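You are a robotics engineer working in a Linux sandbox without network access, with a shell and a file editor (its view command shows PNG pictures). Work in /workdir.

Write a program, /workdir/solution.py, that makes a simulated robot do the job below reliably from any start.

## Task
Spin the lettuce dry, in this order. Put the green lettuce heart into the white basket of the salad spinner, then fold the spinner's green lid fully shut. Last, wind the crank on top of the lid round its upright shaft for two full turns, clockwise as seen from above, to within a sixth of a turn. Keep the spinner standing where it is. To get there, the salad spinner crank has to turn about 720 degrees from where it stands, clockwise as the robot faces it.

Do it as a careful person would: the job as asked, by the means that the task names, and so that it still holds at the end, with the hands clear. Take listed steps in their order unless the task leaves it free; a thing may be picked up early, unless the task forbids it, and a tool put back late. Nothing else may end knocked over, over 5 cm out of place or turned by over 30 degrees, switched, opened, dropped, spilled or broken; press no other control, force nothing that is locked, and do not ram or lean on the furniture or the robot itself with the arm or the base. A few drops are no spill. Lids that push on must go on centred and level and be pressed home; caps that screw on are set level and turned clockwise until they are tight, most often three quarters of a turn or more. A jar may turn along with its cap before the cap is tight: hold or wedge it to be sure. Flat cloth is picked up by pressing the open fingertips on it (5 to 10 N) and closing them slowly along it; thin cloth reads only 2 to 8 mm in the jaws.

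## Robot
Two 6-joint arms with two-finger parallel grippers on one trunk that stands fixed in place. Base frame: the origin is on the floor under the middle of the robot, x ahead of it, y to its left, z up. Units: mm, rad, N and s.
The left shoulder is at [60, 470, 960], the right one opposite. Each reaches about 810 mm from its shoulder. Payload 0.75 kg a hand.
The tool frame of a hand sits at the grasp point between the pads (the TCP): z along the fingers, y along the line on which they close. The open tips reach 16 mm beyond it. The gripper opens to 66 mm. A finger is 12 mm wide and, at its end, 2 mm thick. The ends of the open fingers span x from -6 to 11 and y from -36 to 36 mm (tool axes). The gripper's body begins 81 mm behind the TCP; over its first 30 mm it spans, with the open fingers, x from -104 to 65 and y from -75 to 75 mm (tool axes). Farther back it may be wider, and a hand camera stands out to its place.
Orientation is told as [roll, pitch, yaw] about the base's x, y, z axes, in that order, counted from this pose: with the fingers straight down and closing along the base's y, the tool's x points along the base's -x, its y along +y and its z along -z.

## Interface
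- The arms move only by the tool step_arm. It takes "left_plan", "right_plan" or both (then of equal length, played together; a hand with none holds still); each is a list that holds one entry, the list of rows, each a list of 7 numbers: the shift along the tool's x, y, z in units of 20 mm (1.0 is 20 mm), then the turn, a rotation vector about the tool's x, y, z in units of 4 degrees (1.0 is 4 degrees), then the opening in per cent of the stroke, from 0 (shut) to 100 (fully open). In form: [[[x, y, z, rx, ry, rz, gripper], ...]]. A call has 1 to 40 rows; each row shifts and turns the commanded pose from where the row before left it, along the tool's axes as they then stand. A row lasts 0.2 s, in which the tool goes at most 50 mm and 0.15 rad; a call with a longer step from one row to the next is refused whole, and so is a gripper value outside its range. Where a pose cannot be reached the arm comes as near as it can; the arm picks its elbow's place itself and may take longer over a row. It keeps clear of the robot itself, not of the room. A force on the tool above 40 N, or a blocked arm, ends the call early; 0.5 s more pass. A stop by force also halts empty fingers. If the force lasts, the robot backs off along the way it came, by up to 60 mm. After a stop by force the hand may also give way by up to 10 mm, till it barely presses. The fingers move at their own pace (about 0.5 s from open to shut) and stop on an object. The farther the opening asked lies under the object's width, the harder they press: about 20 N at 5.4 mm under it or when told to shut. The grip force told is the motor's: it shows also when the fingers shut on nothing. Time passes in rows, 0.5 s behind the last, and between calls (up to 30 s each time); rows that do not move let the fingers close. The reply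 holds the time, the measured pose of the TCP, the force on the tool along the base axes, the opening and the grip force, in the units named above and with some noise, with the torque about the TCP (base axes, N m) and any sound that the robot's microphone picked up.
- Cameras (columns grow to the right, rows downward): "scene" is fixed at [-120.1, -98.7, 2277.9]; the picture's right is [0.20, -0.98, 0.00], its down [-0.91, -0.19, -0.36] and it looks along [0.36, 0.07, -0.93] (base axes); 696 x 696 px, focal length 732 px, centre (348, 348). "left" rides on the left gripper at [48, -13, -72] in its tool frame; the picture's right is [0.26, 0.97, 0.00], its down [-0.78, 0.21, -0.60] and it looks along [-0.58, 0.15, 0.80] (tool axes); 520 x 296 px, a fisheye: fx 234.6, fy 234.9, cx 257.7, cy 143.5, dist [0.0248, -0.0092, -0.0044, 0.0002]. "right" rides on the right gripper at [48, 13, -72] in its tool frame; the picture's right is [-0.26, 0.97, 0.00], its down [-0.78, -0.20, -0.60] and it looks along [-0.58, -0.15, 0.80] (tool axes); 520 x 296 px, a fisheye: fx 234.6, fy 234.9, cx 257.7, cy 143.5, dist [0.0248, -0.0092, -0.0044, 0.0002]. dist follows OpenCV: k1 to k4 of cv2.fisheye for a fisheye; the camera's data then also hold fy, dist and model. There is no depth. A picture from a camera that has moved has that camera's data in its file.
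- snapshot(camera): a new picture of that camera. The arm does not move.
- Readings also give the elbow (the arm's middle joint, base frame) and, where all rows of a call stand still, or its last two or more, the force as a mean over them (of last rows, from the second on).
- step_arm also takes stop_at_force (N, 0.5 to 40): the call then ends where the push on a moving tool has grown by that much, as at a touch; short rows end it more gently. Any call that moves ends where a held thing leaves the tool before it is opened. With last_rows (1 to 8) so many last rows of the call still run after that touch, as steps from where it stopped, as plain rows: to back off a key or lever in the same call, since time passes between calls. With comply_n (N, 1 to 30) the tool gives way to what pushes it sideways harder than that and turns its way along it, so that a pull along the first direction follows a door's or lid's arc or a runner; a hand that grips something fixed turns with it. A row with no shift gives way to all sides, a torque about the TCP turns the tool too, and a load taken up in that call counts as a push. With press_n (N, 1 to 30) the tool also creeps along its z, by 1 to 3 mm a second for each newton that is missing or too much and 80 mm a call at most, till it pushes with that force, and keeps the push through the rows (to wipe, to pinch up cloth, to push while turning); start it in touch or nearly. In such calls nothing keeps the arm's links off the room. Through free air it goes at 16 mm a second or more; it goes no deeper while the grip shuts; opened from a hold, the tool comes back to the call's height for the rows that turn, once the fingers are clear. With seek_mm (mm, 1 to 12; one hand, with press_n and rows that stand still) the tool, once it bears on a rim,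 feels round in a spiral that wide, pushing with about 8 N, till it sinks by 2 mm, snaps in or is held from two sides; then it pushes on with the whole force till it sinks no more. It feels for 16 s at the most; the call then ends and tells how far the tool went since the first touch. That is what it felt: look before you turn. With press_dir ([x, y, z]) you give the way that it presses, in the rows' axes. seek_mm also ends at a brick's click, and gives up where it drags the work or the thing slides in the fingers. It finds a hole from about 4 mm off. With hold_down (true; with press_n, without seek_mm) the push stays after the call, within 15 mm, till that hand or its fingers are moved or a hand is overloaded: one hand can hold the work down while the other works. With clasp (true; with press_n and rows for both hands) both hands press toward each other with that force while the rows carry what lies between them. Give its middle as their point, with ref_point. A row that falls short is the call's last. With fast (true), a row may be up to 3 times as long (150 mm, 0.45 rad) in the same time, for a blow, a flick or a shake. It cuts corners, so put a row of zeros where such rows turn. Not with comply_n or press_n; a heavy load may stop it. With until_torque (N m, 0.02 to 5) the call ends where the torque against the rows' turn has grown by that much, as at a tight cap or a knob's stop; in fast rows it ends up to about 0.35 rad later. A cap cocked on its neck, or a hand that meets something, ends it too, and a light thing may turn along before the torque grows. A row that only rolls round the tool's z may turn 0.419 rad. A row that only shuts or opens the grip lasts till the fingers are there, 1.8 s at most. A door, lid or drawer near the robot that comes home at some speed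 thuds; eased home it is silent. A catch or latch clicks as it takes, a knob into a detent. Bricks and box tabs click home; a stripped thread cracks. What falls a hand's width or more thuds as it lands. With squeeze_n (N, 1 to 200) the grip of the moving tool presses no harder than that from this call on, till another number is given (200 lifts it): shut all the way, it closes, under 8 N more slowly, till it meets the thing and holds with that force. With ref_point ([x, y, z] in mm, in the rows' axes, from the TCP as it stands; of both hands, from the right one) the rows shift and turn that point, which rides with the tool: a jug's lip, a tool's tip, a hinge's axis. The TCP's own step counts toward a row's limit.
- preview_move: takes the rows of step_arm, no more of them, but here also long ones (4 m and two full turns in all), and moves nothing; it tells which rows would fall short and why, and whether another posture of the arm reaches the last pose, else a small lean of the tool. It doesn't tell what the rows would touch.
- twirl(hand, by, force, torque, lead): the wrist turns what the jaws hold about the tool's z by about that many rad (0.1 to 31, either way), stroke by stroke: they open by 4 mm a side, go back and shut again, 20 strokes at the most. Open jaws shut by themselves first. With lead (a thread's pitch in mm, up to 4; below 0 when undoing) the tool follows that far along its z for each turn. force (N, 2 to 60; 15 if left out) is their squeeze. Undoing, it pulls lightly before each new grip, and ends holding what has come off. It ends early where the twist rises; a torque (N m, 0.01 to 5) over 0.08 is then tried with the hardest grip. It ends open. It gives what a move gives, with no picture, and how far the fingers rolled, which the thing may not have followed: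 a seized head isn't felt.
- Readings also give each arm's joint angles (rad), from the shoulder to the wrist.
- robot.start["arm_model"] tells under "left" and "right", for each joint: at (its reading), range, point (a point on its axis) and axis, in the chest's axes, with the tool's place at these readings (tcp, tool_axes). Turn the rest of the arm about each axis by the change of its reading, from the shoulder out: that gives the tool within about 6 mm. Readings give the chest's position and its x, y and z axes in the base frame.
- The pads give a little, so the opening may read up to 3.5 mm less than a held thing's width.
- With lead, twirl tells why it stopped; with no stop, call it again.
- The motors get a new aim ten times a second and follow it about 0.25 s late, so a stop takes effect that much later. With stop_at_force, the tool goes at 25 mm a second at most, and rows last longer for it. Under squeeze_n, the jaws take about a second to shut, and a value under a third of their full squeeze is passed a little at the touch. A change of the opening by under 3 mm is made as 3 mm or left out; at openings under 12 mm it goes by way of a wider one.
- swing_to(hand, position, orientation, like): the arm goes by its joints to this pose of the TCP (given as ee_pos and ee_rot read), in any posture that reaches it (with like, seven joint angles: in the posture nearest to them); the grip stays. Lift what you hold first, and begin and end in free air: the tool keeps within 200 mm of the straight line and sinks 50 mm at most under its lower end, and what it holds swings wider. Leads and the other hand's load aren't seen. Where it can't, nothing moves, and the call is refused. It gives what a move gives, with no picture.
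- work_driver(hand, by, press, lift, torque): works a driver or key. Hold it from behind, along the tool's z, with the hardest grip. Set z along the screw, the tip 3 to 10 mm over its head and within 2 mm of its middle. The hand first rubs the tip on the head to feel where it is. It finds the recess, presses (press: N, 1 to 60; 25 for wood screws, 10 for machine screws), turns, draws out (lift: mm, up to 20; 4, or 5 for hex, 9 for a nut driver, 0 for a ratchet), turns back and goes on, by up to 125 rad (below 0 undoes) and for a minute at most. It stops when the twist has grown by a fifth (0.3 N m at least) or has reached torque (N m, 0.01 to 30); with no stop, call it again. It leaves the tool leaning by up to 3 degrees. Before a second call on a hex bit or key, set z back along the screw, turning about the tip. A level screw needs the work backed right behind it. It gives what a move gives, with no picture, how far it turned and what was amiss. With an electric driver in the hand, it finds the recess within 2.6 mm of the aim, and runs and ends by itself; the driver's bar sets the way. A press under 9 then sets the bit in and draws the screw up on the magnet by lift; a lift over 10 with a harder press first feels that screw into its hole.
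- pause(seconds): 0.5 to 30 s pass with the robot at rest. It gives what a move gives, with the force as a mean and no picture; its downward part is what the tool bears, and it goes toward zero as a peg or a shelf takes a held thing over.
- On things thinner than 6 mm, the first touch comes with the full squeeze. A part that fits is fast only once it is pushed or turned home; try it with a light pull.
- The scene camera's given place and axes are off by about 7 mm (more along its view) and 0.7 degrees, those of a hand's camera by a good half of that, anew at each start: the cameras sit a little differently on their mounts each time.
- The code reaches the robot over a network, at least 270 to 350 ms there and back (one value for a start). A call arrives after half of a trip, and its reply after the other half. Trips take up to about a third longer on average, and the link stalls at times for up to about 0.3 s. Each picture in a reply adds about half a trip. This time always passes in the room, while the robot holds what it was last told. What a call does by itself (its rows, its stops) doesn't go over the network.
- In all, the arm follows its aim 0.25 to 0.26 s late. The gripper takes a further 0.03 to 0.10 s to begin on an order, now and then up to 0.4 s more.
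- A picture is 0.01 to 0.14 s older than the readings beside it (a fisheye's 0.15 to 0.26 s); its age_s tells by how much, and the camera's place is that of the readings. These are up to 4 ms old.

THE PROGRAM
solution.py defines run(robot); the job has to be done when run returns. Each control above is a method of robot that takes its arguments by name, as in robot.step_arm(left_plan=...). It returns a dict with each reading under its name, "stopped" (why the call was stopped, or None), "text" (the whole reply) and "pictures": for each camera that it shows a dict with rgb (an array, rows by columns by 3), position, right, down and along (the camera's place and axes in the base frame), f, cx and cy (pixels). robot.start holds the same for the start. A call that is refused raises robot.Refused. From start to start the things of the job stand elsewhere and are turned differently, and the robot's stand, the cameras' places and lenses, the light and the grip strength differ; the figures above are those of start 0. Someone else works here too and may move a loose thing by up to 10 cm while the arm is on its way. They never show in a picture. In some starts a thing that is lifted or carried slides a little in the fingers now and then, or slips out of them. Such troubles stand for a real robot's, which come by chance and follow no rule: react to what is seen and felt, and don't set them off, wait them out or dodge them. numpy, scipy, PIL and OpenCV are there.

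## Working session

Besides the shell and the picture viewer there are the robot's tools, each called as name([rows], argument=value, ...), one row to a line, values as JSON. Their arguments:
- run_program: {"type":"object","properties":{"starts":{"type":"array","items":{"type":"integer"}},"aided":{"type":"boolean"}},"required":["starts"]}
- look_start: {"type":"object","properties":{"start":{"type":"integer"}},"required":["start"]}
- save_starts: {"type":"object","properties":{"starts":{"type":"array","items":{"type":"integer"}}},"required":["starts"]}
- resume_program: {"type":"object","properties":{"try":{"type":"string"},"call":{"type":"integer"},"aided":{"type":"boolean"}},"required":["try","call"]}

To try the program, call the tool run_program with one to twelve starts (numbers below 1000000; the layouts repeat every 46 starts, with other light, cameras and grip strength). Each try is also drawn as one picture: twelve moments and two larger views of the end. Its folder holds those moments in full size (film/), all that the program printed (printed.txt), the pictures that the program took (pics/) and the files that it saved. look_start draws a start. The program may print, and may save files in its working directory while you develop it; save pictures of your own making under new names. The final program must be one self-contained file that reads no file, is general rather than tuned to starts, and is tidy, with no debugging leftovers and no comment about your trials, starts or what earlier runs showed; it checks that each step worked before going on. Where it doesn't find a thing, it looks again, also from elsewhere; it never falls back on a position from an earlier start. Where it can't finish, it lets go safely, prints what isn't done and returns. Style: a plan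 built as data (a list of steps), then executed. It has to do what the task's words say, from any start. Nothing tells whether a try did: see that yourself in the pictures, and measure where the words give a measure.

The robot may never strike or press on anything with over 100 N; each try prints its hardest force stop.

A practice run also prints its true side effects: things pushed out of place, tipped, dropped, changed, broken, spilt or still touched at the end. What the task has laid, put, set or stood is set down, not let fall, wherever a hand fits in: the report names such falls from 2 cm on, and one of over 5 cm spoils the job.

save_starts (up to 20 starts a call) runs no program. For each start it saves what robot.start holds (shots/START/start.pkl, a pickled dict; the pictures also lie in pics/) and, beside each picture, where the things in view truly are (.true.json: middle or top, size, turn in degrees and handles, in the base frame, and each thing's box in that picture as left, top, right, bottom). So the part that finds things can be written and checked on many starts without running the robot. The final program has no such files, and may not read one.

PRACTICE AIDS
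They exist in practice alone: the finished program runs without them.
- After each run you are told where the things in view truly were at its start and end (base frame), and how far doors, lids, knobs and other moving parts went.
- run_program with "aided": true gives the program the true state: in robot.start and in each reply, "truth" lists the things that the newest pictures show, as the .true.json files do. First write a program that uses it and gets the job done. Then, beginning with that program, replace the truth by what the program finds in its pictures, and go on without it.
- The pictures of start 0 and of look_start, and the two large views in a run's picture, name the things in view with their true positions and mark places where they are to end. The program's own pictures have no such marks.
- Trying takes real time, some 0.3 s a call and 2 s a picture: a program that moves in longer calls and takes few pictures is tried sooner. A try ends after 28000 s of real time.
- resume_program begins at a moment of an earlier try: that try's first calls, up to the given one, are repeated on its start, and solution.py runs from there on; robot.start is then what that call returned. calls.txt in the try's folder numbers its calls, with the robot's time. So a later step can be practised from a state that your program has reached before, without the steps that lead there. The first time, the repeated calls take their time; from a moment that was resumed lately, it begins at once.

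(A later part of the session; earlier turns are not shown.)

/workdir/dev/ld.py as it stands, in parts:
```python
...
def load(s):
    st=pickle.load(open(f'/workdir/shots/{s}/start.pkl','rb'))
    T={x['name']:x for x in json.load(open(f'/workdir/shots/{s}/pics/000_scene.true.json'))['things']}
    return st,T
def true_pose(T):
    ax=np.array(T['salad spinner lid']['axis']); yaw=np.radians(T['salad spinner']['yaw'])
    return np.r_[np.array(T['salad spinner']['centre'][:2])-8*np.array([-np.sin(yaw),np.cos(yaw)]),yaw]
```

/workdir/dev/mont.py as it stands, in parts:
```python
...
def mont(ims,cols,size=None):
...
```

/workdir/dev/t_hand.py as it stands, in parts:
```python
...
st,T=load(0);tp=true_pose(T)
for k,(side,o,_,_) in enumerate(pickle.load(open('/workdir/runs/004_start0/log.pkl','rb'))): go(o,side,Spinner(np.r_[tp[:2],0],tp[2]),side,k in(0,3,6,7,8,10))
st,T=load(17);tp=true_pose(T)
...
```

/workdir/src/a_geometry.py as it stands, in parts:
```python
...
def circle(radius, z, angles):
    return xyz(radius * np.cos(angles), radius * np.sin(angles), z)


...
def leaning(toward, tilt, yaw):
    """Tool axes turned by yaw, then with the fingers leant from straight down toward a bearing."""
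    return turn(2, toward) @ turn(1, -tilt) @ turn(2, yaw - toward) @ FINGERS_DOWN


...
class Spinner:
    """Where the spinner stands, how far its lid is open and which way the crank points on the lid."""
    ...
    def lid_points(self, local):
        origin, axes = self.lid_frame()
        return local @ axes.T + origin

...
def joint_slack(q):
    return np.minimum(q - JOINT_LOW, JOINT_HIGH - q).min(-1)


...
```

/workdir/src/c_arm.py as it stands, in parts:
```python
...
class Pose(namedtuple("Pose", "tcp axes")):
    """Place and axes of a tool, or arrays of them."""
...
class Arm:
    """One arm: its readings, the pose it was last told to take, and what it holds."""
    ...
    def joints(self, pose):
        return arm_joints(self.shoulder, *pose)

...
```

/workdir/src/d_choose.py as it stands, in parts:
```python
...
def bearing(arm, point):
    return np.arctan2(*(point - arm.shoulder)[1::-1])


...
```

```bash
cd /workdir && cat src/e_job.py && cat dev/hook.py dev/build.py dev/draw.py dev/ld.py dev/mont.py
```

```text
from d_choose import *  # BUILD-DROP


# ---------------------------------------------------------------- the steps

TURNS = -4 * np.pi
LETTUCE_SQUEEZE, LID_SQUEEZE, KNOB_SQUEEZE = 6.0, 10.0, 6.0
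KNOB_PENALTY, ROOM_WANTED = 16.0, 15.0


def lettuce_balls(middle, way):
    """The lettuce as three balls along a direction."""
    return np.c_[middle + np.outer([-1, 0, 1], way) * (LETTUCE_HALF - LETTUCE_R), [LETTUCE_R] * 3]


def held_balls(pose, lettuce):
    """The lettuce in the tool frame of a hand that has shut on it at this pose."""
    way = circle(1, 0, lettuce.heading) @ pose.axes * [1, 0, 1]
    return lettuce_balls((lettuce.middle - pose.tcp) @ pose.axes * [1, 0, 1], unit(way))


TAKEN_BALLS = lettuce_balls(TAKE_SHORT * UP, UP)


class Job:
    """What is known of the room and of the work so far, and the steps that act on it."""

    def __init__(self, robot):
        self.robot = robot
        self.arms = [Arm(robot, "left"), Arm(robot, "right")]
        self.spinner = self.lettuce = self.picker = self.placer = None
        self.lettuce_is_in = False
        self.measured = {}
        self.way_out = {}
        self.crank_start = self.wound = None

    # -- helpers

    def other(self, arm):
        return self.arms[self.arms[0] is arm]

    def holder(self):
        return next((arm for arm in self.arms if len(arm.load)), None)

    def travel(self, arm, pose):
        arm.travel(pose, self.spinner, self.other(arm).bulk())

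    def park(self, arm):
        if length(arm.target().tcp - arm.home.tcp) > 30:
            self.travel(arm, arm.home)

    def withdraw(self, arm):
        """Open the fingers, unless they carry the lettuce, and leave by the way that was noted."""
        if arm.side in self.way_out:
            opening, shift = self.way_out.pop(arm.side)
            if not len(arm.load):
                arm.grip(opening)
            arm.line(arm.target().shifted(shift))

    def check_load(self, arm):
        if arm.gap < 12:
            raise Trouble("the lettuce is not in the fingers")

    def scene(self):
        return View(self.robot.snapshot(camera="scene")["pictures"]["scene"])

    def table_views(self):
        """Views of the table: the scene camera's, then each free hand's from a few places."""
        yield self.scene()
        for x, y in ((400, 0), (400, 250), (620, 0), (620, 250), (400, 450)):
            for arm in self.arms[::-1]:
                if not len(arm.load):
                    middle = xyz(x, y * np.sign(arm.shoulder[1]), TABLE_Z)
                    unknown = [] if self.spinner else [np.r_[450, 0, 700, 470]]
                    points = middle + circle(150, 0, np.arange(12) * np.pi / 6)
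                    view = choose_view(arm, self.spinner, points, 480, np.r_[self.other(arm).bulk(), np.reshape(unknown, (-1, 4))])
                    if np.isfinite(view.score):
                        self.travel(arm, view.pose)
                        yield arm.look()
                        self.park(arm)

    def spinner_in(self, view):
        """The spinner as a view shows it, lid open or shut, or None."""
        fits = []
        for lid in (LID_OPEN, 0.0):
            guess = search_spinner(view, lid)
            if lid == 0 and self.spinner is not None:
                guess = replace(guess, yaw=self.spinner.yaw, crank=self.spinner.crank)
            if view.tcp is None:
                fit = fit_spinner(view, guess, SCENE_SLACK, 10)
            else:
                fit = fit_by_hand(view, guess, SURVEY_SLACK * [2, 2, 1, 3, 1, 1, 1])
            if fit.lid_share > 0.4 and (lid == 0 or fit.bowl_share > 0.45) and fit.count > 45:
                fits.append(fit)
        best = max(fits, key=lambda fit: fit.count, default=None)
        return best and replace(best.spinner, at=best.spinner.at * [1, 1, 0])

    def find_spinner(self):
        for arm in self.arms:
            if not len(arm.load):
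                self.park(arm)
        self.measured.clear()
        for view in self.table_views():
            spinner = self.spinner_in(view)
            if spinner:
                self.spinner = spinner
                return
        raise Trouble("no spinner in sight")

    def measure_spinner(self, arm, near=None):
        """Look at the whole spinner with a hand's camera, so that its place holds for that hand."""
        spinner, angles = self.spinner, np.arange(16) * np.pi / 8
        points = np.r_[spinner.lid_points(np.r_[circle(LID_R + 15, 0, angles), [[0, BAR_Y - 15, 0]] * 4]),
                       spinner.body_points(circle(BOWL_R + 15, BOWL_TOP, angles))]
        distance = 400 if spinner.lid else 300
        view = best_of([choose_view(arm, spinner, points, distance, self.other(arm).bulk(), near)], "a look at the spinner")
        self.travel(arm, view.pose)
        fit = fit_by_hand(arm.look(), replace(spinner, at=spinner.at * [1, 1, 0]), SURVEY_SLACK)
        print("  survey", arm.side, (fit.spinner.at - spinner.at).round(1), fit[2:])  # DEV
        if fit.lid_share < 0.45 or fit.count < 50 or (spinner.lid and fit.bowl_share < 0.45):
            raise Trouble("the spinner is not where it was seen")
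        self.spinner = self.measured[arm.side] = fit.spinner
        return fit.view

    def check_spinner(self, arm):
        """A last look from close by: takes up small errors, and notices a spinner that has been moved."""
        view = arm.look()
        view.fingers = np.r_[view.fingers, arm.pose.carry(arm.load + [0, 0, 0, 12])]
        fit = fit_by_hand(view, self.spinner, CLOSE_SLACK)
        print("  close", arm.side, (fit.spinner.at - self.spinner.at).round(1), fit[2:])  # DEV
        if fit.count >= 12 and max(fit.lid_share, fit.bowl_share) > 0.5 and length(fit.spinner.at - self.spinner.at) < 15:
            self.spinner = fit.spinner
            return fit.view
        fit = fit_spinner(self.scene(), self.spinner, SCENE_SLACK, 20)
        if fit.count < 45 or length(fit.spinner.at - self.spinner.at) > 45:
            raise Trouble("the spinner is not where it was seen")
        return view

    def see_crank(self, view):
        angle, score = crank_angle(view, self.spinner)
        print("  crank", np.degrees(angle).round(), round(score, 2))  # DEV
        if score < 0.25:
            raise Trouble("the crank's knob is not in sight")
        self.spinner = replace(self.spinner, crank=angle)

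    def in_basket(self, view):
        level = FLOOR_Z + LETTUCE_R
        return spot_lettuce(view, self.spinner, level, xyz(*self.spinner.at[:2], level), FLOOR_R + 10) is not None

    def pinch(self, arm, part, pose, squeeze):
        """Go in from the stand-off and shut the fingers on the lid's handle or on the knob."""
        pinch = PINCHES[part]
        arm.reach(pose.back(28))
        self.way_out[arm.side] = pinch.come, -PINCH_STANDOFF * pose.axes[:, 2]
        arm.reach(pose, 8)
        if not pinch.least < arm.grip(0, squeeze) < pinch.most:
            raise Trouble(f"the fingers missed the {part}")

    # -- steps

    def find_lettuce(self):
        if self.spinner.lid == 0:
            raise Trouble("the lid is shut before the lettuce is in")
        if self.holder():
            return
        for view in self.table_views():
            self.lettuce_is_in = self.in_basket(view)
            self.lettuce = spot_lettuce(view, self.spinner)
            if self.lettuce_is_in or self.lettuce:
                return
        raise Trouble("no lettuce in sight")

    def share_out(self):
        """Choose the hand that picks and the hand that sets down, and let them measure the spinner."""
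        if self.lettuce_is_in:
            return
        self.picker = self.holder()
        if self.picker:
            load = self.picker.load
        else:
            pick = best_of([choose_pick(arm, self.spinner, self.lettuce, ()) for arm in self.arms], "the lettuce")
            self.picker, load = pick.arm, held_balls(pick.pose, self.lettuce)
        self.placer, helper = self.picker, self.other(self.picker)
        room = choose_set_down(self.picker, self.spinner, load, ()).detail[1]
        if room < ROOM_WANTED and choose_set_down(helper, self.spinner, TAKEN_BALLS, ()).detail[1] > room + 5:
            self.placer = helper
            self.measure_spinner(helper)
            self.park(helper)
        print("  room", round(room), self.picker.side, self.placer.side)  # DEV
        self.measure_spinner(self.picker)

    def pick_lettuce(self):
        if self.lettuce_is_in or self.holder():
            return
        arm = self.picker
        arm.opening = STROKE
        for height in [PICK_STANDOFF] * 4:
            grip = best_of([choose_pick(arm, self.spinner, self.lettuce, ())], "the lettuce").pose
            self.travel(arm, grip.back(height).shifted(20 * grip.axes[:, 0]))
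            if self.follow_lettuce(arm, 160) < 20:
                break
        grip = best_of([choose_pick(arm, self.spinner, self.lettuce, ())], "the lettuce").pose
        self.way_out[arm.side] = STROKE, 60 * UP
        arm.reach(grip.back(45))
        before = self.lettuce.middle
        if self.follow_lettuce(arm, 60) > 20:
            raise Trouble("the lettuce has moved")
        grip = grip.shifted(self.lettuce.middle - before)
        self.way_out[arm.side] = STROKE, 50 * UP - 50 * grip.axes[:, 2]
        arm.reach(grip, 10)
        arm.grip(0, LETTUCE_SQUEEZE)
        self.check_load(arm)
        arm.load = held_balls(arm.pose, self.lettuce)
        self.withdraw(arm)
        self.check_load(arm)

    def follow_lettuce(self, arm, within):
        """Find the lettuce again under the hand. Gives how far it lies from where it was expected."""
        seen = spot_lettuce(arm.look(), self.spinner, near=self.lettuce.middle, within=within)
        if seen is None:
            raise Trouble("the lettuce is not where it was seen")
        swing = abs(wrapped(2 * (seen.heading - self.lettuce.heading))) / 2
        moved = max(length(seen.middle - self.lettuce.middle), LETTUCE_HALF * swing)
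        print("  lettuce", seen.middle.round(), np.degrees(seen.heading).round(), seen.size.round(), seen.whole, round(moved))  # DEV
        self.lettuce = seen
        return moved

    def hand_over(self):
        if self.lettuce_is_in or self.holder() is self.placer:
            return
        giver, taker = self.picker, self.placer
        choice = best_of([choose_handover(giver, taker, self.spinner)], "handing over")
        self.travel(giver, choice.detail)
        self.check_load(giver)
        offset = self.measured[taker.side].at - self.measured[giver.side].at
        middle = giver.pose.carry(giver.load)[1, :3] + offset * (length(offset) < 30)
        taker.opening = STROKE

        def take(back):
            return Pose(middle, choice.pose.axes).back(TAKE_SHORT + back)

        taker.travel(take(TAKE_STANDOFF), self.spinner, giver.bulk() - [0, 0, 0, 25])
        for back in (TAKE_STANDOFF, 55):
            self.way_out[taker.side] = STROKE, -80 * choice.pose.axes[:, 2]
            taker.reach(take(back))
            middle = held_middle(taker.look(), self.spinner, middle)
        taker.reach(take(0), 10)
        taker.grip(0, LETTUCE_SQUEEZE)
        if taker.gap < 12:
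            raise Trouble("the second hand missed the lettuce")
        taker.load, giver.load = TAKEN_BALLS, NO_BALLS
        self.way_out[giver.side] = STROKE, -70 * choice.detail.axes[:, 2] + 15 * choice.pose.axes[:, 2]
        self.withdraw(giver)
        self.withdraw(taker)
        self.check_load(taker)
        self.spinner = self.measured[taker.side]
        giver.travel(giver.home, self.spinner, taker.bulk() - [0, 0, 0, 25])

    def set_lettuce_down(self):
        if self.lettuce_is_in:
            return
        arm, planned = self.placer, self.spinner
        choice = best_of([choose_set_down(arm, planned, arm.load, self.other(arm).bulk())], "the basket")
        above, room = choice.detail
        if room < 0:
            raise Trouble("no room for the hand in the basket")
        self.travel(arm, above)
        arm.reach(above)
        self.check_load(arm)
        self.check_spinner(arm)
        shift, way = self.spinner.at - planned.at, above.tcp - choice.pose.tcp
        self.way_out[arm.side] = RELEASE_GAP, way
        arm.reach(choice.pose.shifted(shift + 0.3 * way))
        arm.reach(choice.pose.shifted(shift), 8)
        arm.load = NO_BALLS
        self.way_out[arm.side] = min(STROKE, arm.gap + 16), way
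        self.withdraw(arm)
        arm.opening = STROKE
        self.lettuce_is_in = self.in_basket(arm.look())
        if not self.lettuce_is_in:
            raise Trouble("the lettuce does not show in the basket")

    def fold_lid(self):
        if self.spinner.lid == 0:
            return
        choices = [choose_lid_hold(arm, self.spinner, part, ()) for arm in self.arms for part in PINCHES]
        choice = best_of([c._replace(score=c.score - KNOB_PENALTY * (c.detail[0] == "crank")) for c in choices], "the lid")
        arm, (part, hold) = choice.arm, choice.detail
        print("  lid", arm.side, part, round(choice.score))  # DEV
        self.park(self.other(arm))
        self.measure_spinner(arm, choice.pose)
        part, hold = best_of([choose_lid_hold(arm, self.spinner, part, ())], "the lid").detail
        arm.opening = PINCHES[part].come
        self.travel(arm, hold(self.spinner, LID_OPEN).back(PINCH_STANDOFF))
        view = self.check_spinner(arm)
        if part == "crank":
            self.see_crank(view)
        self.pinch(arm, part, hold(self.spinner, LID_OPEN), LID_SQUEEZE)
        self.way_out[arm.side] = PINCHES[part].go, -55 * hold(self.spinner, 0).axes[:, 2]
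        arm.play([hold(self.spinner, lid) for lid in np.radians(np.r_[94, 92, 89:7:-3, 6, 4.5])])
        shut = hold(self.spinner, 0)
        for press in (0, 4, 8, 12):
            if "click" in arm.heard:
                break
            arm.line(shut.shifted(-press * UP), 3)
        print("  shut", arm.heard, press, (arm.pose.tcp - shut.tcp).round(1), arm.gap)  # DEV
        self.spinner = replace(self.spinner, lid=0.0)
        self.withdraw(arm)

    def wind_crank(self):
        choice = best_of([choose_crank_hold(arm, self.spinner, ()) for arm in self.arms], "the crank")
        arm = choice.arm
        self.park(self.other(arm))
        for _ in range(4):
            arm.opening = PINCHES["crank"].come
            self.see_crank(self.measure_spinner(arm, choice.pose))
            if self.wound is None:
                self.crank_start, self.wound = self.spinner.crank, 0.0
            self.wound += wrapped(self.spinner.crank - self.crank_start - self.wound)
            print("  wound", np.degrees(self.wound).round())  # DEV
            if abs(TURNS - self.wound) < np.radians(20):
                return
            self.carry_knob_round(arm, TURNS - self.wound)
        raise Trouble("the crank does not follow the hand")

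    def carry_knob_round(self, arm, by):
        axes = best_of([choose_crank_hold(arm, self.spinner, ())], "the crank").pose.axes

        def grip(turned):
            return Pose(replace(self.spinner, crank=self.spinner.crank + turned).knob(), axes).back(PINCHES["crank"].short)

        self.travel(arm, grip(0).back(PINCH_STANDOFF))
        self.see_crank(self.check_spinner(arm))
        self.pinch(arm, "crank", grip(0), KNOB_SQUEEZE)
        strokes = np.array_split(np.linspace(0, by, int(abs(by) / 0.17) + 2)[1:], int(abs(by) / 2.2) + 1)
        before = self.wound
        for stroke in strokes:
            arm.play([grip(turned) for turned in stroke])
            if arm.gap < PINCHES["crank"].least:
                break
            self.wound = before + stroke[-1]
        self.spinner = replace(self.spinner, crank=self.crank_start + self.wound)
        self.withdraw(arm)

    def clear_hands(self):
        for arm in self.arms:
            self.park(arm)

    def back_off(self):
        """After trouble: leave what the hands are at, and forget a load that is no longer there."""
        for arm in self.arms:
            try:
                if len(arm.load) and arm.grip(0) < 12:
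                    arm.load = NO_BALLS
                self.withdraw(arm)
            except Trouble as trouble:
                print(f"backing off: {trouble}")


# ---------------------------------------------------------------- the plan

Step = namedtuple("Step", "name act again_from")
LOOK, LOOK_AGAIN = "find the spinner", "see where the spinner stands now"
PLAN = [
    Step(LOOK, Job.find_spinner, LOOK),
    Step("find the lettuce", Job.find_lettuce, LOOK),
    Step("share out the work between the hands", Job.share_out, LOOK),
    Step("pick up the lettuce", Job.pick_lettuce, LOOK),
    Step("pass the lettuce to the hand that fits into the basket", Job.hand_over, LOOK),
    Step("set the lettuce down in the basket", Job.set_lettuce_down, LOOK),
    Step("fold the lid shut", Job.fold_lid, LOOK),
    Step("wind the crank two turns clockwise", Job.wind_crank, LOOK),
    Step("take the hands clear", Job.clear_hands, "take the hands clear"),
]
TRIES = 4


def run(robot):
    job = Job(robot)
    names = [step.name for step in PLAN]
    failures = dict.fromkeys(names, 0)
    index = 0
    while index < len(PLAN):
        step = PLAN[index]
        try:
            print("STEP", step.name)  # DEV
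            step.act(job)
            index += 1
        except Trouble as trouble:
            print(f"{step.name}: {trouble}")
            job.back_off()
            failures[step.name] += 1
            if failures[step.name] == TRIES:
                print("Not done: " + "; ".join(names[index:]))
                return
            index = names.index(step.again_from)
    print("Done: the lettuce is in the basket, the lid is shut and the crank has made two turns.")


import pickle as _pickle
class _Spy:
    def __init__(s,r): s.r=r; s.start=r.start; s.Refused=r.Refused; s.log=[]; s.last=r.start; s.n=0
    def __getattr__(s,name):
        def call(**kw):
            o=getattr(s.r,name)(**kw); s.n+=1
            if name=='snapshot':
                d={k:v for k,v in s.last.items() if k not in('arm_model','text')}; d['pictures']=o['pictures']; d['truth']=o.get('truth'); d['n']=s.n
                d['spinner']=_job[0].spinner and dict(_job[0].spinner.__dict__); s.log.append(d)
            elif 'time_s' in o:
                s.last=o
                for side in('left','right'):
                    if side+'_plan' in kw or kw.get('hand')==side:
                        a=[a for a in _job[0].arms if a.side==side][0]
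                        odd=[l for l in o['text'].split('\n') if not l.startswith(('left_','right_','chest','time','left joints','right joints'))]
                        _calls.write(f"{s.n} t{o['time_s']} {side} {name} n{len(kw.get(side+'_plan',[[]])[0])} {o[side+'_ee_pos']} miss {(o[side+'_ee_pos']-a.target().tcp).round(1)} F{o[side+'_ft_force']} gap {o[side+'_finger_gap']} {odd}\n"); _calls.flush()
                        if odd: print('  !',s.n,odd)
            return o
        return call
_job=[]; _init=Job.__init__
def _i(s,r): _job.append(s); _init(s,r)
Job.__init__=_i; _run=run; _calls=open('moves.txt','w')
def run(robot):
    np.set_printoptions(legacy='1.25',suppress=True)
    spy=_Spy(robot)
    try: _run(spy)
    finally: _pickle.dump(spy.log,open('log.pkl','wb'))
import sys,glob
dev=len(sys.argv)>1
out=''
for f in sorted(glob.glob('/workdir/src/?_*.py')):
    for l in open(f):
        if 'BUILD-DROP' in l or (not dev and l.rstrip().endswith('# DEV')): continue
        out+=l
if dev: out+=open('/workdir/dev/hook.py').read()
open('/workdir/solution.py','w').write(out); compile(out,'s','exec')
import sys; sys.path[:0]=['/workdir/src','/workdir/dev']
from b_vision import *; from mont import *; from ld import *
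def overlay(pic,view,sp,k=1):
    i=cv2.resize(np.ascontiguousarray(pic['rgb'][...,::-1]),None,fx=k,fy=k,interpolation=cv2.INTER_CUBIC)
    for o in lid_outlines(view,sp)+bowl_outlines(view,sp):
        if not len(o.points): continue
        px=view.pixels(o.points)
        for u,s in zip(px,view.shows(px)): cv2.circle(i,(int((u[0]+.5)*k),int((u[1]+.5)*k)),1,(255,0,255) if s else (0,0,255),-1)
    return i
def handview(o,side):
    p=np.array(o[side+'_ee_pos']);R=Rotation.from_euler('xyz',o[side+'_ee_rot']).as_matrix()@FINGERS_DOWN
    b=finger_balls(o[side+'_finger_gap'])
    return View(o['pictures'][side],p,np.c_[p+b[:,:3]@R.T,b[:,3]])
import json,pickle,numpy as np
def load(s):
    st=pickle.load(open(f'/workdir/shots/{s}/start.pkl','rb'))
    T={x['name']:x for x in json.load(open(f'/workdir/shots/{s}/pics/000_scene.true.json'))['things']}
    return st,T
def true_pose(T):
    ax=np.array(T['salad spinner lid']['axis']); yaw=np.radians(T['salad spinner']['yaw'])
    return np.r_[np.array(T['salad spinner']['centre'][:2])-8*np.array([-np.sin(yaw),np.cos(yaw)]),yaw]
import sys,cv2,numpy as np
def mont(ims,cols,size=None):
    if size: ims=[cv2.resize(i,size,interpolation=cv2.INTER_AREA) for i in ims]
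    h=max(i.shape[0] for i in ims); w=max(i.shape[1] for i in ims)
    rows=(len(ims)+cols-1)//cols
    o=np.zeros((rows*h,cols*w,3),np.uint8)
    for k,i in enumerate(ims):
        r,c=divmod(k,cols); o[r*h:r*h+i.shape[0],c*w:c*w+i.shape[1]]=i
    return o
```

```bash
cd /workdir && ls runs && cat runs/007_start2/printed.txt && cat runs/007_start2/moves.txt | cut -c1-330
```

```text
003_start0
004_start0
005_start15
006_start17
007_start2
STEP find the spinner
STEP find the lettuce
STEP share out the work between the hands
  room 18 right right
  survey right [  4.1 -24.8  -1.4] (0.9716981132075472, 0.9495798319327731, 216)
STEP pick up the lettuce
  lettuce [ 397. -425.  768.] -166.0 [76. 45.] True 40
  lettuce [ 394. -424.  768.] -164.0 [76. 43.] True 3
  lettuce [ 394. -420.  768.] -162.0 [76. 44.] True 4
STEP pass the lettuce to the hand that fits into the basket
STEP set the lettuce down in the basket
  close right [ 1.8  4.4 -0.1] (0.45, 0.9354838709677419, 38)
set the lettuce down in the basket: the lettuce does not show in the basket
STEP find the spinner
STEP find the lettuce
STEP share out the work between the hands
STEP pick up the lettuce
STEP pass the lettuce to the hand that fits into the basket
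STEP set the lettuce down in the basket
STEP fold the lid shut
  lid right handle 23
  survey right [  9.6 -29.7   4.5] (0.8301886792452831, 0.7053571428571429, 167)
  close right [-6.7  5.6 -7.2] (0.7575757575757576, 0.9491525423728814, 162)
  ! 38 ['heard: click']
  shut click 4 [ 2.8 -0.3 10.6] 9.9
STEP wind the crank two turns clockwise
  survey right [  8.1 -15.3  13.8] (0.9183673469387755, 0.15, 93)
  crank 61.0 0.48
  wound 0.0
  close right [-2.4 -2.7 -5.8] (1.0, 0.0, 40)
  crank 12.0 0.92
  ! 50 ['stopped in row 4 (right hand): the held thing left the tool; the commanded pose is now the measured one']
wind the crank two turns clockwise: right arm: stopped in row 4 (right hand): the held thing left the tool; the commanded pose is now the measured one
STEP find the spinner
STEP find the lettuce
find the lettuce: the lid is shut before the lettuce is in
STEP find the spinner
STEP find the lettuce
find the lettuce: the lid is shut before the lettuce is in
STEP find the spinner
STEP find the lettuce
find the lettuce: the lid is shut before the lettuce is in
STEP find the spinner
STEP find the lettuce
find the lettuce: the lid is shut before the lettuce is in
Not done: find the lettuce; share out the work between the hands; pick up the lettuce; pass the lettuce to the hand that fits into the basket; set the lettuce down in the basket; fold the lid shut; wind the crank two turns clockwise; take the hands clear
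3 t5.2 right step_arm n11 [301.3, -222.6, 1112.0] miss [-2.1 -3.6 -2.1] F[-9.4, -8.7, -7.8] gap 65.9 []
5 t9.6 right step_arm n11 [390.2, -389.4, 879.2] miss [3.6 1.8 6.2] F[2.5, 1.3, 6.8] gap 65.9 []
7 t13.1 right step_arm n8 [376.7, -429.8, 866.7] miss [-0.5 -0.2 -6.3] F[15.5, 2.8, -2.9] gap 65.9 []
9 t15.4 right step_arm n4 [391.2, -425.5, 818.7] miss [-2.8 -1.8  0.7] F[-11.0, -1.9, 4.9] gap 65.9 []
10 t16.7 right step_arm n2 [394.5, -424.1, 817.8] miss [ 0.5 -0.4 -0.2] F[-12.7, -2.0, 2.1] gap 65.9 []
12 t19.2 right step_arm n5 [400.0, -419.6, 777.4] miss [5.7 0.3 4.4] F[3.9, -0.4, 5.8] gap 65.9 []
13 t20.4 right step_arm n2 [396.7, -420.1, 773.2] miss [ 2.4 -0.2  0.2] F[4.7, 0.3, 5.9] gap 65.9 []
14 t24.9 right step_arm n2 [394.9, -419.9, 771.8] miss [ 0.6  0.  -1.2] F[-4.8, -1.4, 3.9] gap 22.2 []
15 t27.1 right step_arm n7 [389.0, -419.2, 858.5] miss [ -5.3   0.7 -14.5] F[-1.3, -0.8, -11.1] gap 22.2 []
16 t33.7 right step_arm n26 [410.3, -111.4, 920.6] miss [ 2.2 -3.3 -0.9] F[-17.1, -15.4, -3.3] gap 22.2 []
17 t34.8 right step_arm n1 [410.5, -110.9, 921.0] miss [ 2.4 -2.8 -0.5] F[-15.7, -15.7, -3.0] gap 22.2 []
18 t36.0 right step_arm n2 [408.3, -107.5, 921.4] miss [ 0.2  0.6 -0.1] F[-16.7, -16.8, -3.7] gap 22.2 []
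20 t39.4 right step_arm n7 [408.2, -100.2, 829.4] miss [2.2 1.3 3.9] F[4.4, 3.7, 5.2] gap 22.2 []
21 t40.6 right step_arm n2 [406.6, -100.9, 825.5] miss [ 0.6  0.6 -0. ] F[4.2, 3.5, 6.1] gap 22.2 []
22 t42.7 right step_arm n6 [404.1, -100.8, 783.0] miss [-0.2 -0.3 -1.4] F[4.2, 4.4, 5.7] gap 22.2 []
23 t44.2 right step_arm n2 [403.5, -101.3, 781.3] miss [-0.8 -0.8 -3.1] F[5.4, 3.2, 3.9] gap 38.6 []
24 t47.1 right step_arm n10 [403.1, -105.5, 896.8] miss [ -6.8  -1.8 -24.6] F[-2.0, -1.2, -7.6] gap 38.6 []
26 t54.4 right step_arm n29 [302.6, -468.8, 1154.2] miss [ 2.3  2.  -4.2] F[3.6, 0.4, -2.7] gap 65.5 []
29 t60.6 right step_arm n16 [195.9, -0.1, 1086.4] miss [ 2.3 -3.8 -3.9] F[-1.2, -20.5, -7.6] gap 65.5 []
31 t65.0 right step_arm n11 [444.8, -44.3, 1188.8] miss [-0.2 -0.8 -4.7] F[-16.7, -13.4, -13.0] gap 36.3 []
33 t67.9 right step_arm n4 [449.5, -4.8, 1154.0] miss [-0.7  0.  -1. ] F[-4.6, -5.2, -0.7] gap 36.3 []
34 t69.6 right step_arm n4 [458.4, 13.5, 1130.9] miss [ 0.9 -1.3 -5.5] F[-17.7, -18.5, -10.7] gap 36.3 []
35 t70.8 right step_arm n2 [458.2, 14.9, 1137.3] miss [0.7 0.1 0.9] F[-20.2, -21.1, -14.9] gap 36.3 []
36 t73.5 right step_arm n2 [458.2, 15.5, 1139.2] miss [0.7 0.7 2.8] F[-13.8, -15.3, -4.0] gap 9.7 []
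37 t80.8 right step_arm n32 [342.1, -238.5, 889.7] miss [ 2.  -0.3  6.2] F[-4.3, 0.8, 9.1] gap 9.9 []
38 t83.2 right step_arm n7 [342.8, -238.6, 873.3] miss [ 2.8 -0.3 10.6] F[-7.1, -4.0, 16.0] gap 9.9 ['heard: click']
39 t84.7 right step_arm n2 [341.1, -237.1, 869.4] miss [1.1 1.2 6.7] F[-4.6, -2.9, 10.1] gap 21.9 []
40 t86.3 right step_arm n4 [325.3, -287.3, 869.3] miss [5.  2.3 9.8] F[6.4, 0.9, 3.0] gap 21.9 []
41 t94.3 right step_arm n33 [232.8, -92.1, 943.0] miss [ 1.8 -4.3 -3.2] F[-1.4, -18.8, -2.4] gap 59.9 []
43 t98.3 right step_arm n10 [442.5, -99.3, 1013.2] miss [-1.1 -0.6 -1.8] F[-20.4, -18.7, -8.3] gap 59.9 []
45 t101.1 right step_arm n5 [452.2, -138.3, 942.1] miss [ -0.3   1.6 -20.2] F[20.2, 18.4, 2.7] gap 59.9 []
46 t102.4 right step_arm n2 [452.8, -141.6, 954.8] miss [ 0.3 -1.7 -7.5] F[-2.3, -0.6, -9.2] gap 59.9 []
47 t104.1 right step_arm n4 [455.8, -139.3, 943.2] miss [ 2.1 -0.6  8.9] F[12.4, 9.4, 5.4] gap 59.9 []
48 t105.3 right step_arm n2 [454.9, -139.8, 936.7] miss [ 1.2 -1.1  2.4] F[11.7, 9.1, 4.3] gap 59.9 []
49 t109.1 right step_arm n2 [449.6, -134.4, 934.9] miss [-4.1  4.3  0.6] F[5.0, 7.7, 3.7] gap 23.2 []
50 t111.2 right step_arm n13 [436.9, -165.3, 927.4] miss [69.4 -3.5 -6.9] F[-2.5, -0.9, -0.9] gap 1.7 ['stopped in row 4 (right hand): the held thing left the tool; the commanded pose is now the measured one']
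51 t112.9 right step_arm n2 [437.0, -165.2, 927.5] miss [0.1 0.1 0.1] F[-2.9, -2.6, -1.3] gap 60.2 []
52 t114.7 right step_arm n5 [433.2, -168.7, 986.8] miss [ -0.3  -0.2 -15.5] F[-1.5, -1.3, -9.3] gap 60.2 []
53 t115.9 right swing_to n0 [432.7, -168.9, 985.9] miss [ -0.8  -0.4 -16.4] F[3.3, 3.9, 8.0] gap 60.2 []
54 t119.5 right step_arm n13 [306.2, -469.9, 1148.6] miss [ 5.9  0.9 -9.8] F[1.8, 0.9, -8.8] gap 60.2 []
```

```bash
cd /workdir && cat > dev/showlog.py <<'E'
import sys,pickle; sys.path[:0]=['/workdir/src','/workdir/dev']
from draw import *
run=sys.argv[1]; log=pickle.load(open(run+'/log.pkl','rb'))
sel=[int(a) for a in sys.argv[2:]]
ims=[]
for d in log:
    for cam,p in d['pictures'].items():
        if sel and d['n'] not in sel: continue
        if not sel and cam=='scene': continue
        i=np.ascontiguousarray(p['rgb'][...,::-1]).copy()
        cv2.putText(i,f"{d['n']} {cam}",(5,20),0,0.6,(0,0,255),2); ims.append(i)
cv2.imwrite('/tmp/log.png',mont(ims,3))
print([(d['n'],list(d['pictures'])) for d in log])
E
python3 dev/showlog.py runs/007_start2
```

```text
[(1, ['scene']), (2, ['scene']), (4, ['right']), (6, ['right']), (8, ['right']), (11, ['right']), (19, ['right']), (25, ['right']), (27, ['scene']), (28, ['scene']), (30, ['right']), (32, ['right']), (42, ['right']), (44, ['right']), (55, ['scene']), (56, ['scene']), (57, ['scene']), (58, ['scene'])]
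```

View /tmp/log.png

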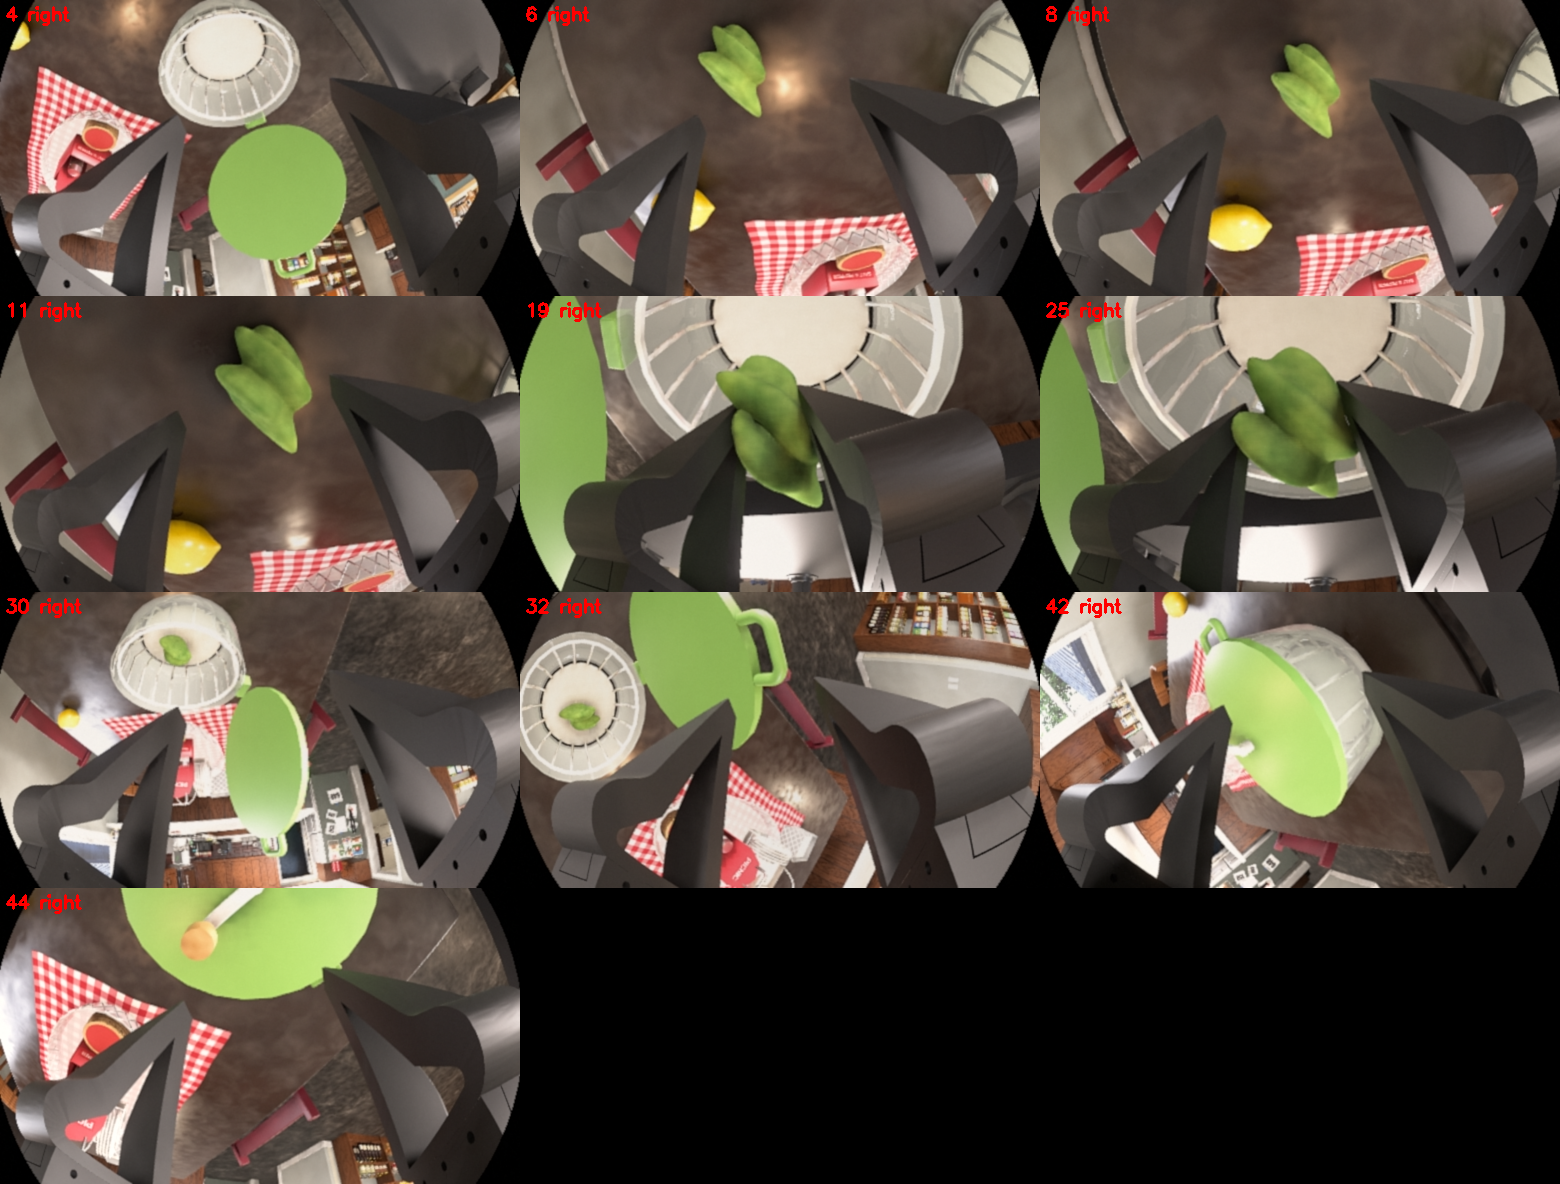

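```bash
cd /workdir && ls runs/007_start2 && sed -n 36,46p runs/007_start2/calls.txt | cut -c1-200; python3 - <<'E'
import json
print(json.dumps(json.load(open('shots/2/pics/000_scene.true.json')),indent=0)[:3500].replace('\n',' '))
E
cat dev/t_plan.py; ls dev
```

```text
calls.txt
film
film.png
log.pkl
moves.txt
pics
printed.txt
solution.py
36 73.5 s step_arm
37 80.8 s step_arm
38 83.2 s step_arm
39 84.7 s step_arm
40 86.3 s step_arm
41 94.3 s step_arm
42 94.7 s snapshot
43 98.3 s step_arm
44 98.6 s snapshot
45 101.1 s step_arm
46 102.4 s step_arm
{ "time_s": 0.0, "things": [ { "name": "lettuce heart", "centre": [ 404.0, -415.0, 766.0 ], "corners": [ [ 443.0, -411.0, 762.0 ], [ 446.0, -398.0, 771.0 ], [ 372.0, -411.0, 755.0 ], [ 372.0, -432.0, 759.0 ] ], "top_z": 788.0, "box": [ 382, 583, 441, 625 ] }, { "name": "salad spinner", "centre": [ 402.0, -94.0, 806.0 ], "size": [ 230.0, 240.0, 112.0 ], "yaw": -26.0, "tilt": 0, "foot_top_z": [ 750.0, 862.0 ], "box": [ 287, 268, 470, 453 ] }, { "name": "salad spinner lid", "centre": [ 456.0, 17.0, 1001.0 ], "handles": [ [ 460.0, 25.0, 1139.0 ] ], "moves": "turns", "axis": [ -0.9, 0.44, 0.0 ], "pivot": [ 453.0, 11.0, 874.0 ], "now": 95.0, "shut_open": [ 0.0, 95.0 ], "box": [ 321, 191, 525, 291 ] }, { "name": "salad spinner crank", "centre": [ 509.0, 38.0, 996.0 ], "handles": [ [ 524.0, 43.0, 995.0 ] ], "moves": "turns", "axis": [ 0.44, 0.89, -0.09 ], "pivot": [ 461.0, 27.0, 998.0 ], "now": 0.0, "shut_open": [ 0.0, 360.0 ], "box": [ 468, 197, 493, 228 ] } ] }
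import sys,time; sys.path[:0]=['/workdir/src','/workdir/dev']
from d_choose import *; from ld import *
class Rb: pass
def desc(p): return round(np.degrees(np.arccos(-p.axes[2,2])))
for s in [int(a) for a in sys.argv[1:]] or range(36):
    st,T=load(s); x,y,yaw=true_pose(T); sp=Spinner(np.array([x,y,0]),yaw); rb=Rb(); rb.start=st
    L,R=Arm(rb,'left'),Arm(rb,'right'); t=time.time()
    let=Leafy(np.array(T['lettuce heart']['centre'])+[0,0,2],.26 if s!=3 else 1.06,0,0,0)
    pk=choose_pick(R,sp,let,()); 
    R.load=np.c_[(let.middle+circle(np.array([-20,0,20]),0,let.heading)-pk.pose.tcp)@pk.pose.axes,[18]*3]
    sd=choose_set_down(R,sp,R.load,())
    out=[s,'pick',round(pk.score),desc(pk.pose),'set',round(sd.score),desc(sd.pose),R.room(sd.pose,R.shape(56),sp,('table',)).round()]
    if out[-1]<14:
        R.pose=pk.pose.back(100); h=choose_handover(R,L,sp); ld=np.array([(0,0,8+z,18) for z in(-20,0,20)],float); s2=choose_set_down(L,sp,ld,())
        out+=['HAND',round(h.score),h.pose.tcp.round(),desc(h.detail),desc(h.pose),'set',round(s2.score),desc(s2.pose)]
    for part in('handle','crank'):
        c=max((choose_lid_hold(a,sp,part,()) for a in(L,R)),key=lambda c:c.score); out+=[part,c.arm.side[0],np.round(c.score)]
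    c=max((choose_crank_hold(a,replace(sp,lid=0),()) for a in(L,R)),key=lambda c:c.score); out+=['wind',c.arm.side[0],round(c.score),desc(c.pose)]
    print(*out,round(time.time()-t,1))
__pycache__
build.py
calib.py
cam.py
draw.py
feas.py
feas2.py
hook.py
kin.py
ld.py
m0.jpg
m1.jpg
mont.py
showlog.py
t_hand.py
t_plan.py
t_scene.py
```

```bash
cd /workdir && cat > dev/t_tilt.py <<'E'
import sys; sys.path[:0]=['/workdir/src','/workdir/dev']
from d_choose import *; from ld import *
class Rb: pass
for s in range(36):
    st,T=load(s); x,y,yaw=true_pose(T); sp=Spinner(np.array([x,y,0]),yaw,0.0); rb=Rb(); rb.start=st
    out=[]
    for arm in (Arm(rb,'left'),Arm(rb,'right')):
        k=sp.lid_points(circle(50,44,np.arange(24)*np.pi/12)); b=bearing(arm,sp.at)
        res=[]
        for need in (0.1,0.3):
            for tilt in range(0,70,2):
                ax=leaning(b,np.radians(tilt),b); q=arm.joints(Pose(k,ax[None].repeat(24,0)))
                if joint_slack(q).min()>need: break
            res.append(tilt)
        out+=[arm.side,res]
    print(s,round(x),round(y),round(np.degrees(yaw)),*out)
E
python3 dev/t_tilt.py; python3 - <<'E'
import pickle
st=pickle.load(open('/workdir/shots/2/start.pkl','rb')); print(st['arm_model']['right'])
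E
```

```text
0 369 73 -135 left [0, 0] right [30, 34]
1 561 69 -2 left [34, 68] right [68, 68]
2 398 -101 -26 left [42, 68] right [0, 0]
3 484 -9 56 left [34, 68] right [30, 34]
4 458 60 100 left [14, 18] right [42, 68]
5 448 -75 11 left [44, 68] right [10, 14]
6 447 48 101 left [16, 20] right [36, 68]
7 531 71 -15 left [28, 32] right [68, 68]
8 347 6 174 left [8, 12] right [10, 14]
9 301 -24 -167 left [8, 14] right [0, 0]
10 323 -4 -175 left [6, 10] right [4, 8]
11 361 13 -70 left [8, 12] right [14, 18]
12 449 139 -127 left [0, 2] right [68, 68]
13 392 105 75 left [0, 0] right [42, 68]
14 368 70 -175 left [0, 0] right [28, 34]
15 441 -90 -3 left [68, 68] right [6, 10]
16 442 100 -159 left [4, 8] right [68, 68]
17 466 106 -43 left [8, 12] right [68, 68]
18 371 31 179 left [6, 10] right [20, 24]
19 362 3 -159 left [10, 14] right [12, 16]
20 402 -29 23 left [24, 28] right [10, 16]
21 438 20 58 left [20, 24] right [28, 32]
22 350 42 -78 left [0, 4] right [20, 24]
23 390 60 -38 left [2, 6] right [30, 34]
24 478 114 75 left [8, 12] right [68, 68]
25 343 86 -92 left [0, 0] right [30, 34]
26 393 -24 -52 left [22, 26] right [10, 14]
27 365 -68 -97 left [28, 32] right [0, 0]
28 426 106 -144 left [0, 4] right [68, 68]
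29 438 55 87 left [12, 16] right [36, 68]
30 393 89 -161 left [0, 0] right [38, 68]
31 553 29 142 left [40, 68] right [68, 68]
32 392 78 95 left [0, 2] right [34, 68]
33 405 35 -91 left [10, 14] right [26, 30]
34 384 16 -69 left [10, 16] right [18, 22]
35 436 60 75 left [10, 14] right [38, 68]
{'at': [-0.0007, -0.3365, 0.0, 1.58441, -0.00209, 1.90084, -0.00122], 'range': [[-3.05433, 3.05433], [-1.81514, 1.22173], [0.0, 0.0], [0.03491, 3.10669], [-3.05433, 3.05433], [-1.8326, 2.19911], [-3.05433, 3.05433]], 'point': [[60.0, -470.0, -48.0], [60.0, -470.0, 0.0], [60.0, -470.0, 0.0], [17.1, -470.0, 302.8], [206.8, -470.1, 366.3], [301.6, -470.2, 398.0], [300.9, -470.4, 293.3]], 'axis': [[0.0, 0.0, 1.0], [0.0006, 1.0, 0.0], [0.0, 0.0, 0.0], [0.0006, 1.0, 0.0], [0.9483, -0.0006, 0.3174], [0.0013, 1.0, -0.002], [-0.007, -0.002, -1.0]], 'slides': [False, False, False, False, False, False, False], 'tcp': [300.3, -470.6, 198.3], 'tool_axes': [[-1.0, 0.0009, 0.0062], [0.0009, 1.0, -0.002], [-0.0062, -0.002, -1.0]]}
```

```bash
cd /workdir && ls runs/00[3-6]*/ runs/005_start15/pics | head -80; python3 - <<'E'
import sys,pickle; sys.path[:0]=['/workdir/src','/workdir/dev']
from draw import *
log=pickle.load(open('runs/007_start2/log.pkl','rb'))
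d=[d for d in log if d['n']==44][0]
i=d['pictures']['right']['rgb'][0:130,120:330,::-1]
d=[d for d in log if d['n']==55][0]
j=d['pictures']['scene']['rgb'][290:420,270:480,::-1]
cv2.imwrite('/tmp/a.png',mont([cv2.resize(x,None,fx=4,fy=4,interpolation=cv2.INTER_CUBIC) for x in (i,j)],2))
E
```

```text
runs/003_start0/:
calls.txt
film
film.png
pics
printed.txt
solution.py

runs/004_start0/:
calls.txt
film
film.png
log.pkl
pics
printed.txt
solution.py

runs/005_start15/:
calls.txt
film
film.png
log.pkl
pics
printed.txt
solution.py

runs/005_start15/pics:
000_left.json
000_left.png
000_right.json
000_right.png
000_scene.json
000_scene.png
003_scene.json
003_scene.png
004_right.json
004_right.png
007_scene.json
007_scene.png
008_right.json
008_right.png
012_scene.json
012_scene.png
013_right.json
013_right.png
016_scene.json
016_scene.png
017_right.json
017_right.png

runs/006_start17/:
calls.txt
film
film.png
log.pkl
pics
printed.txt
solution.py
```

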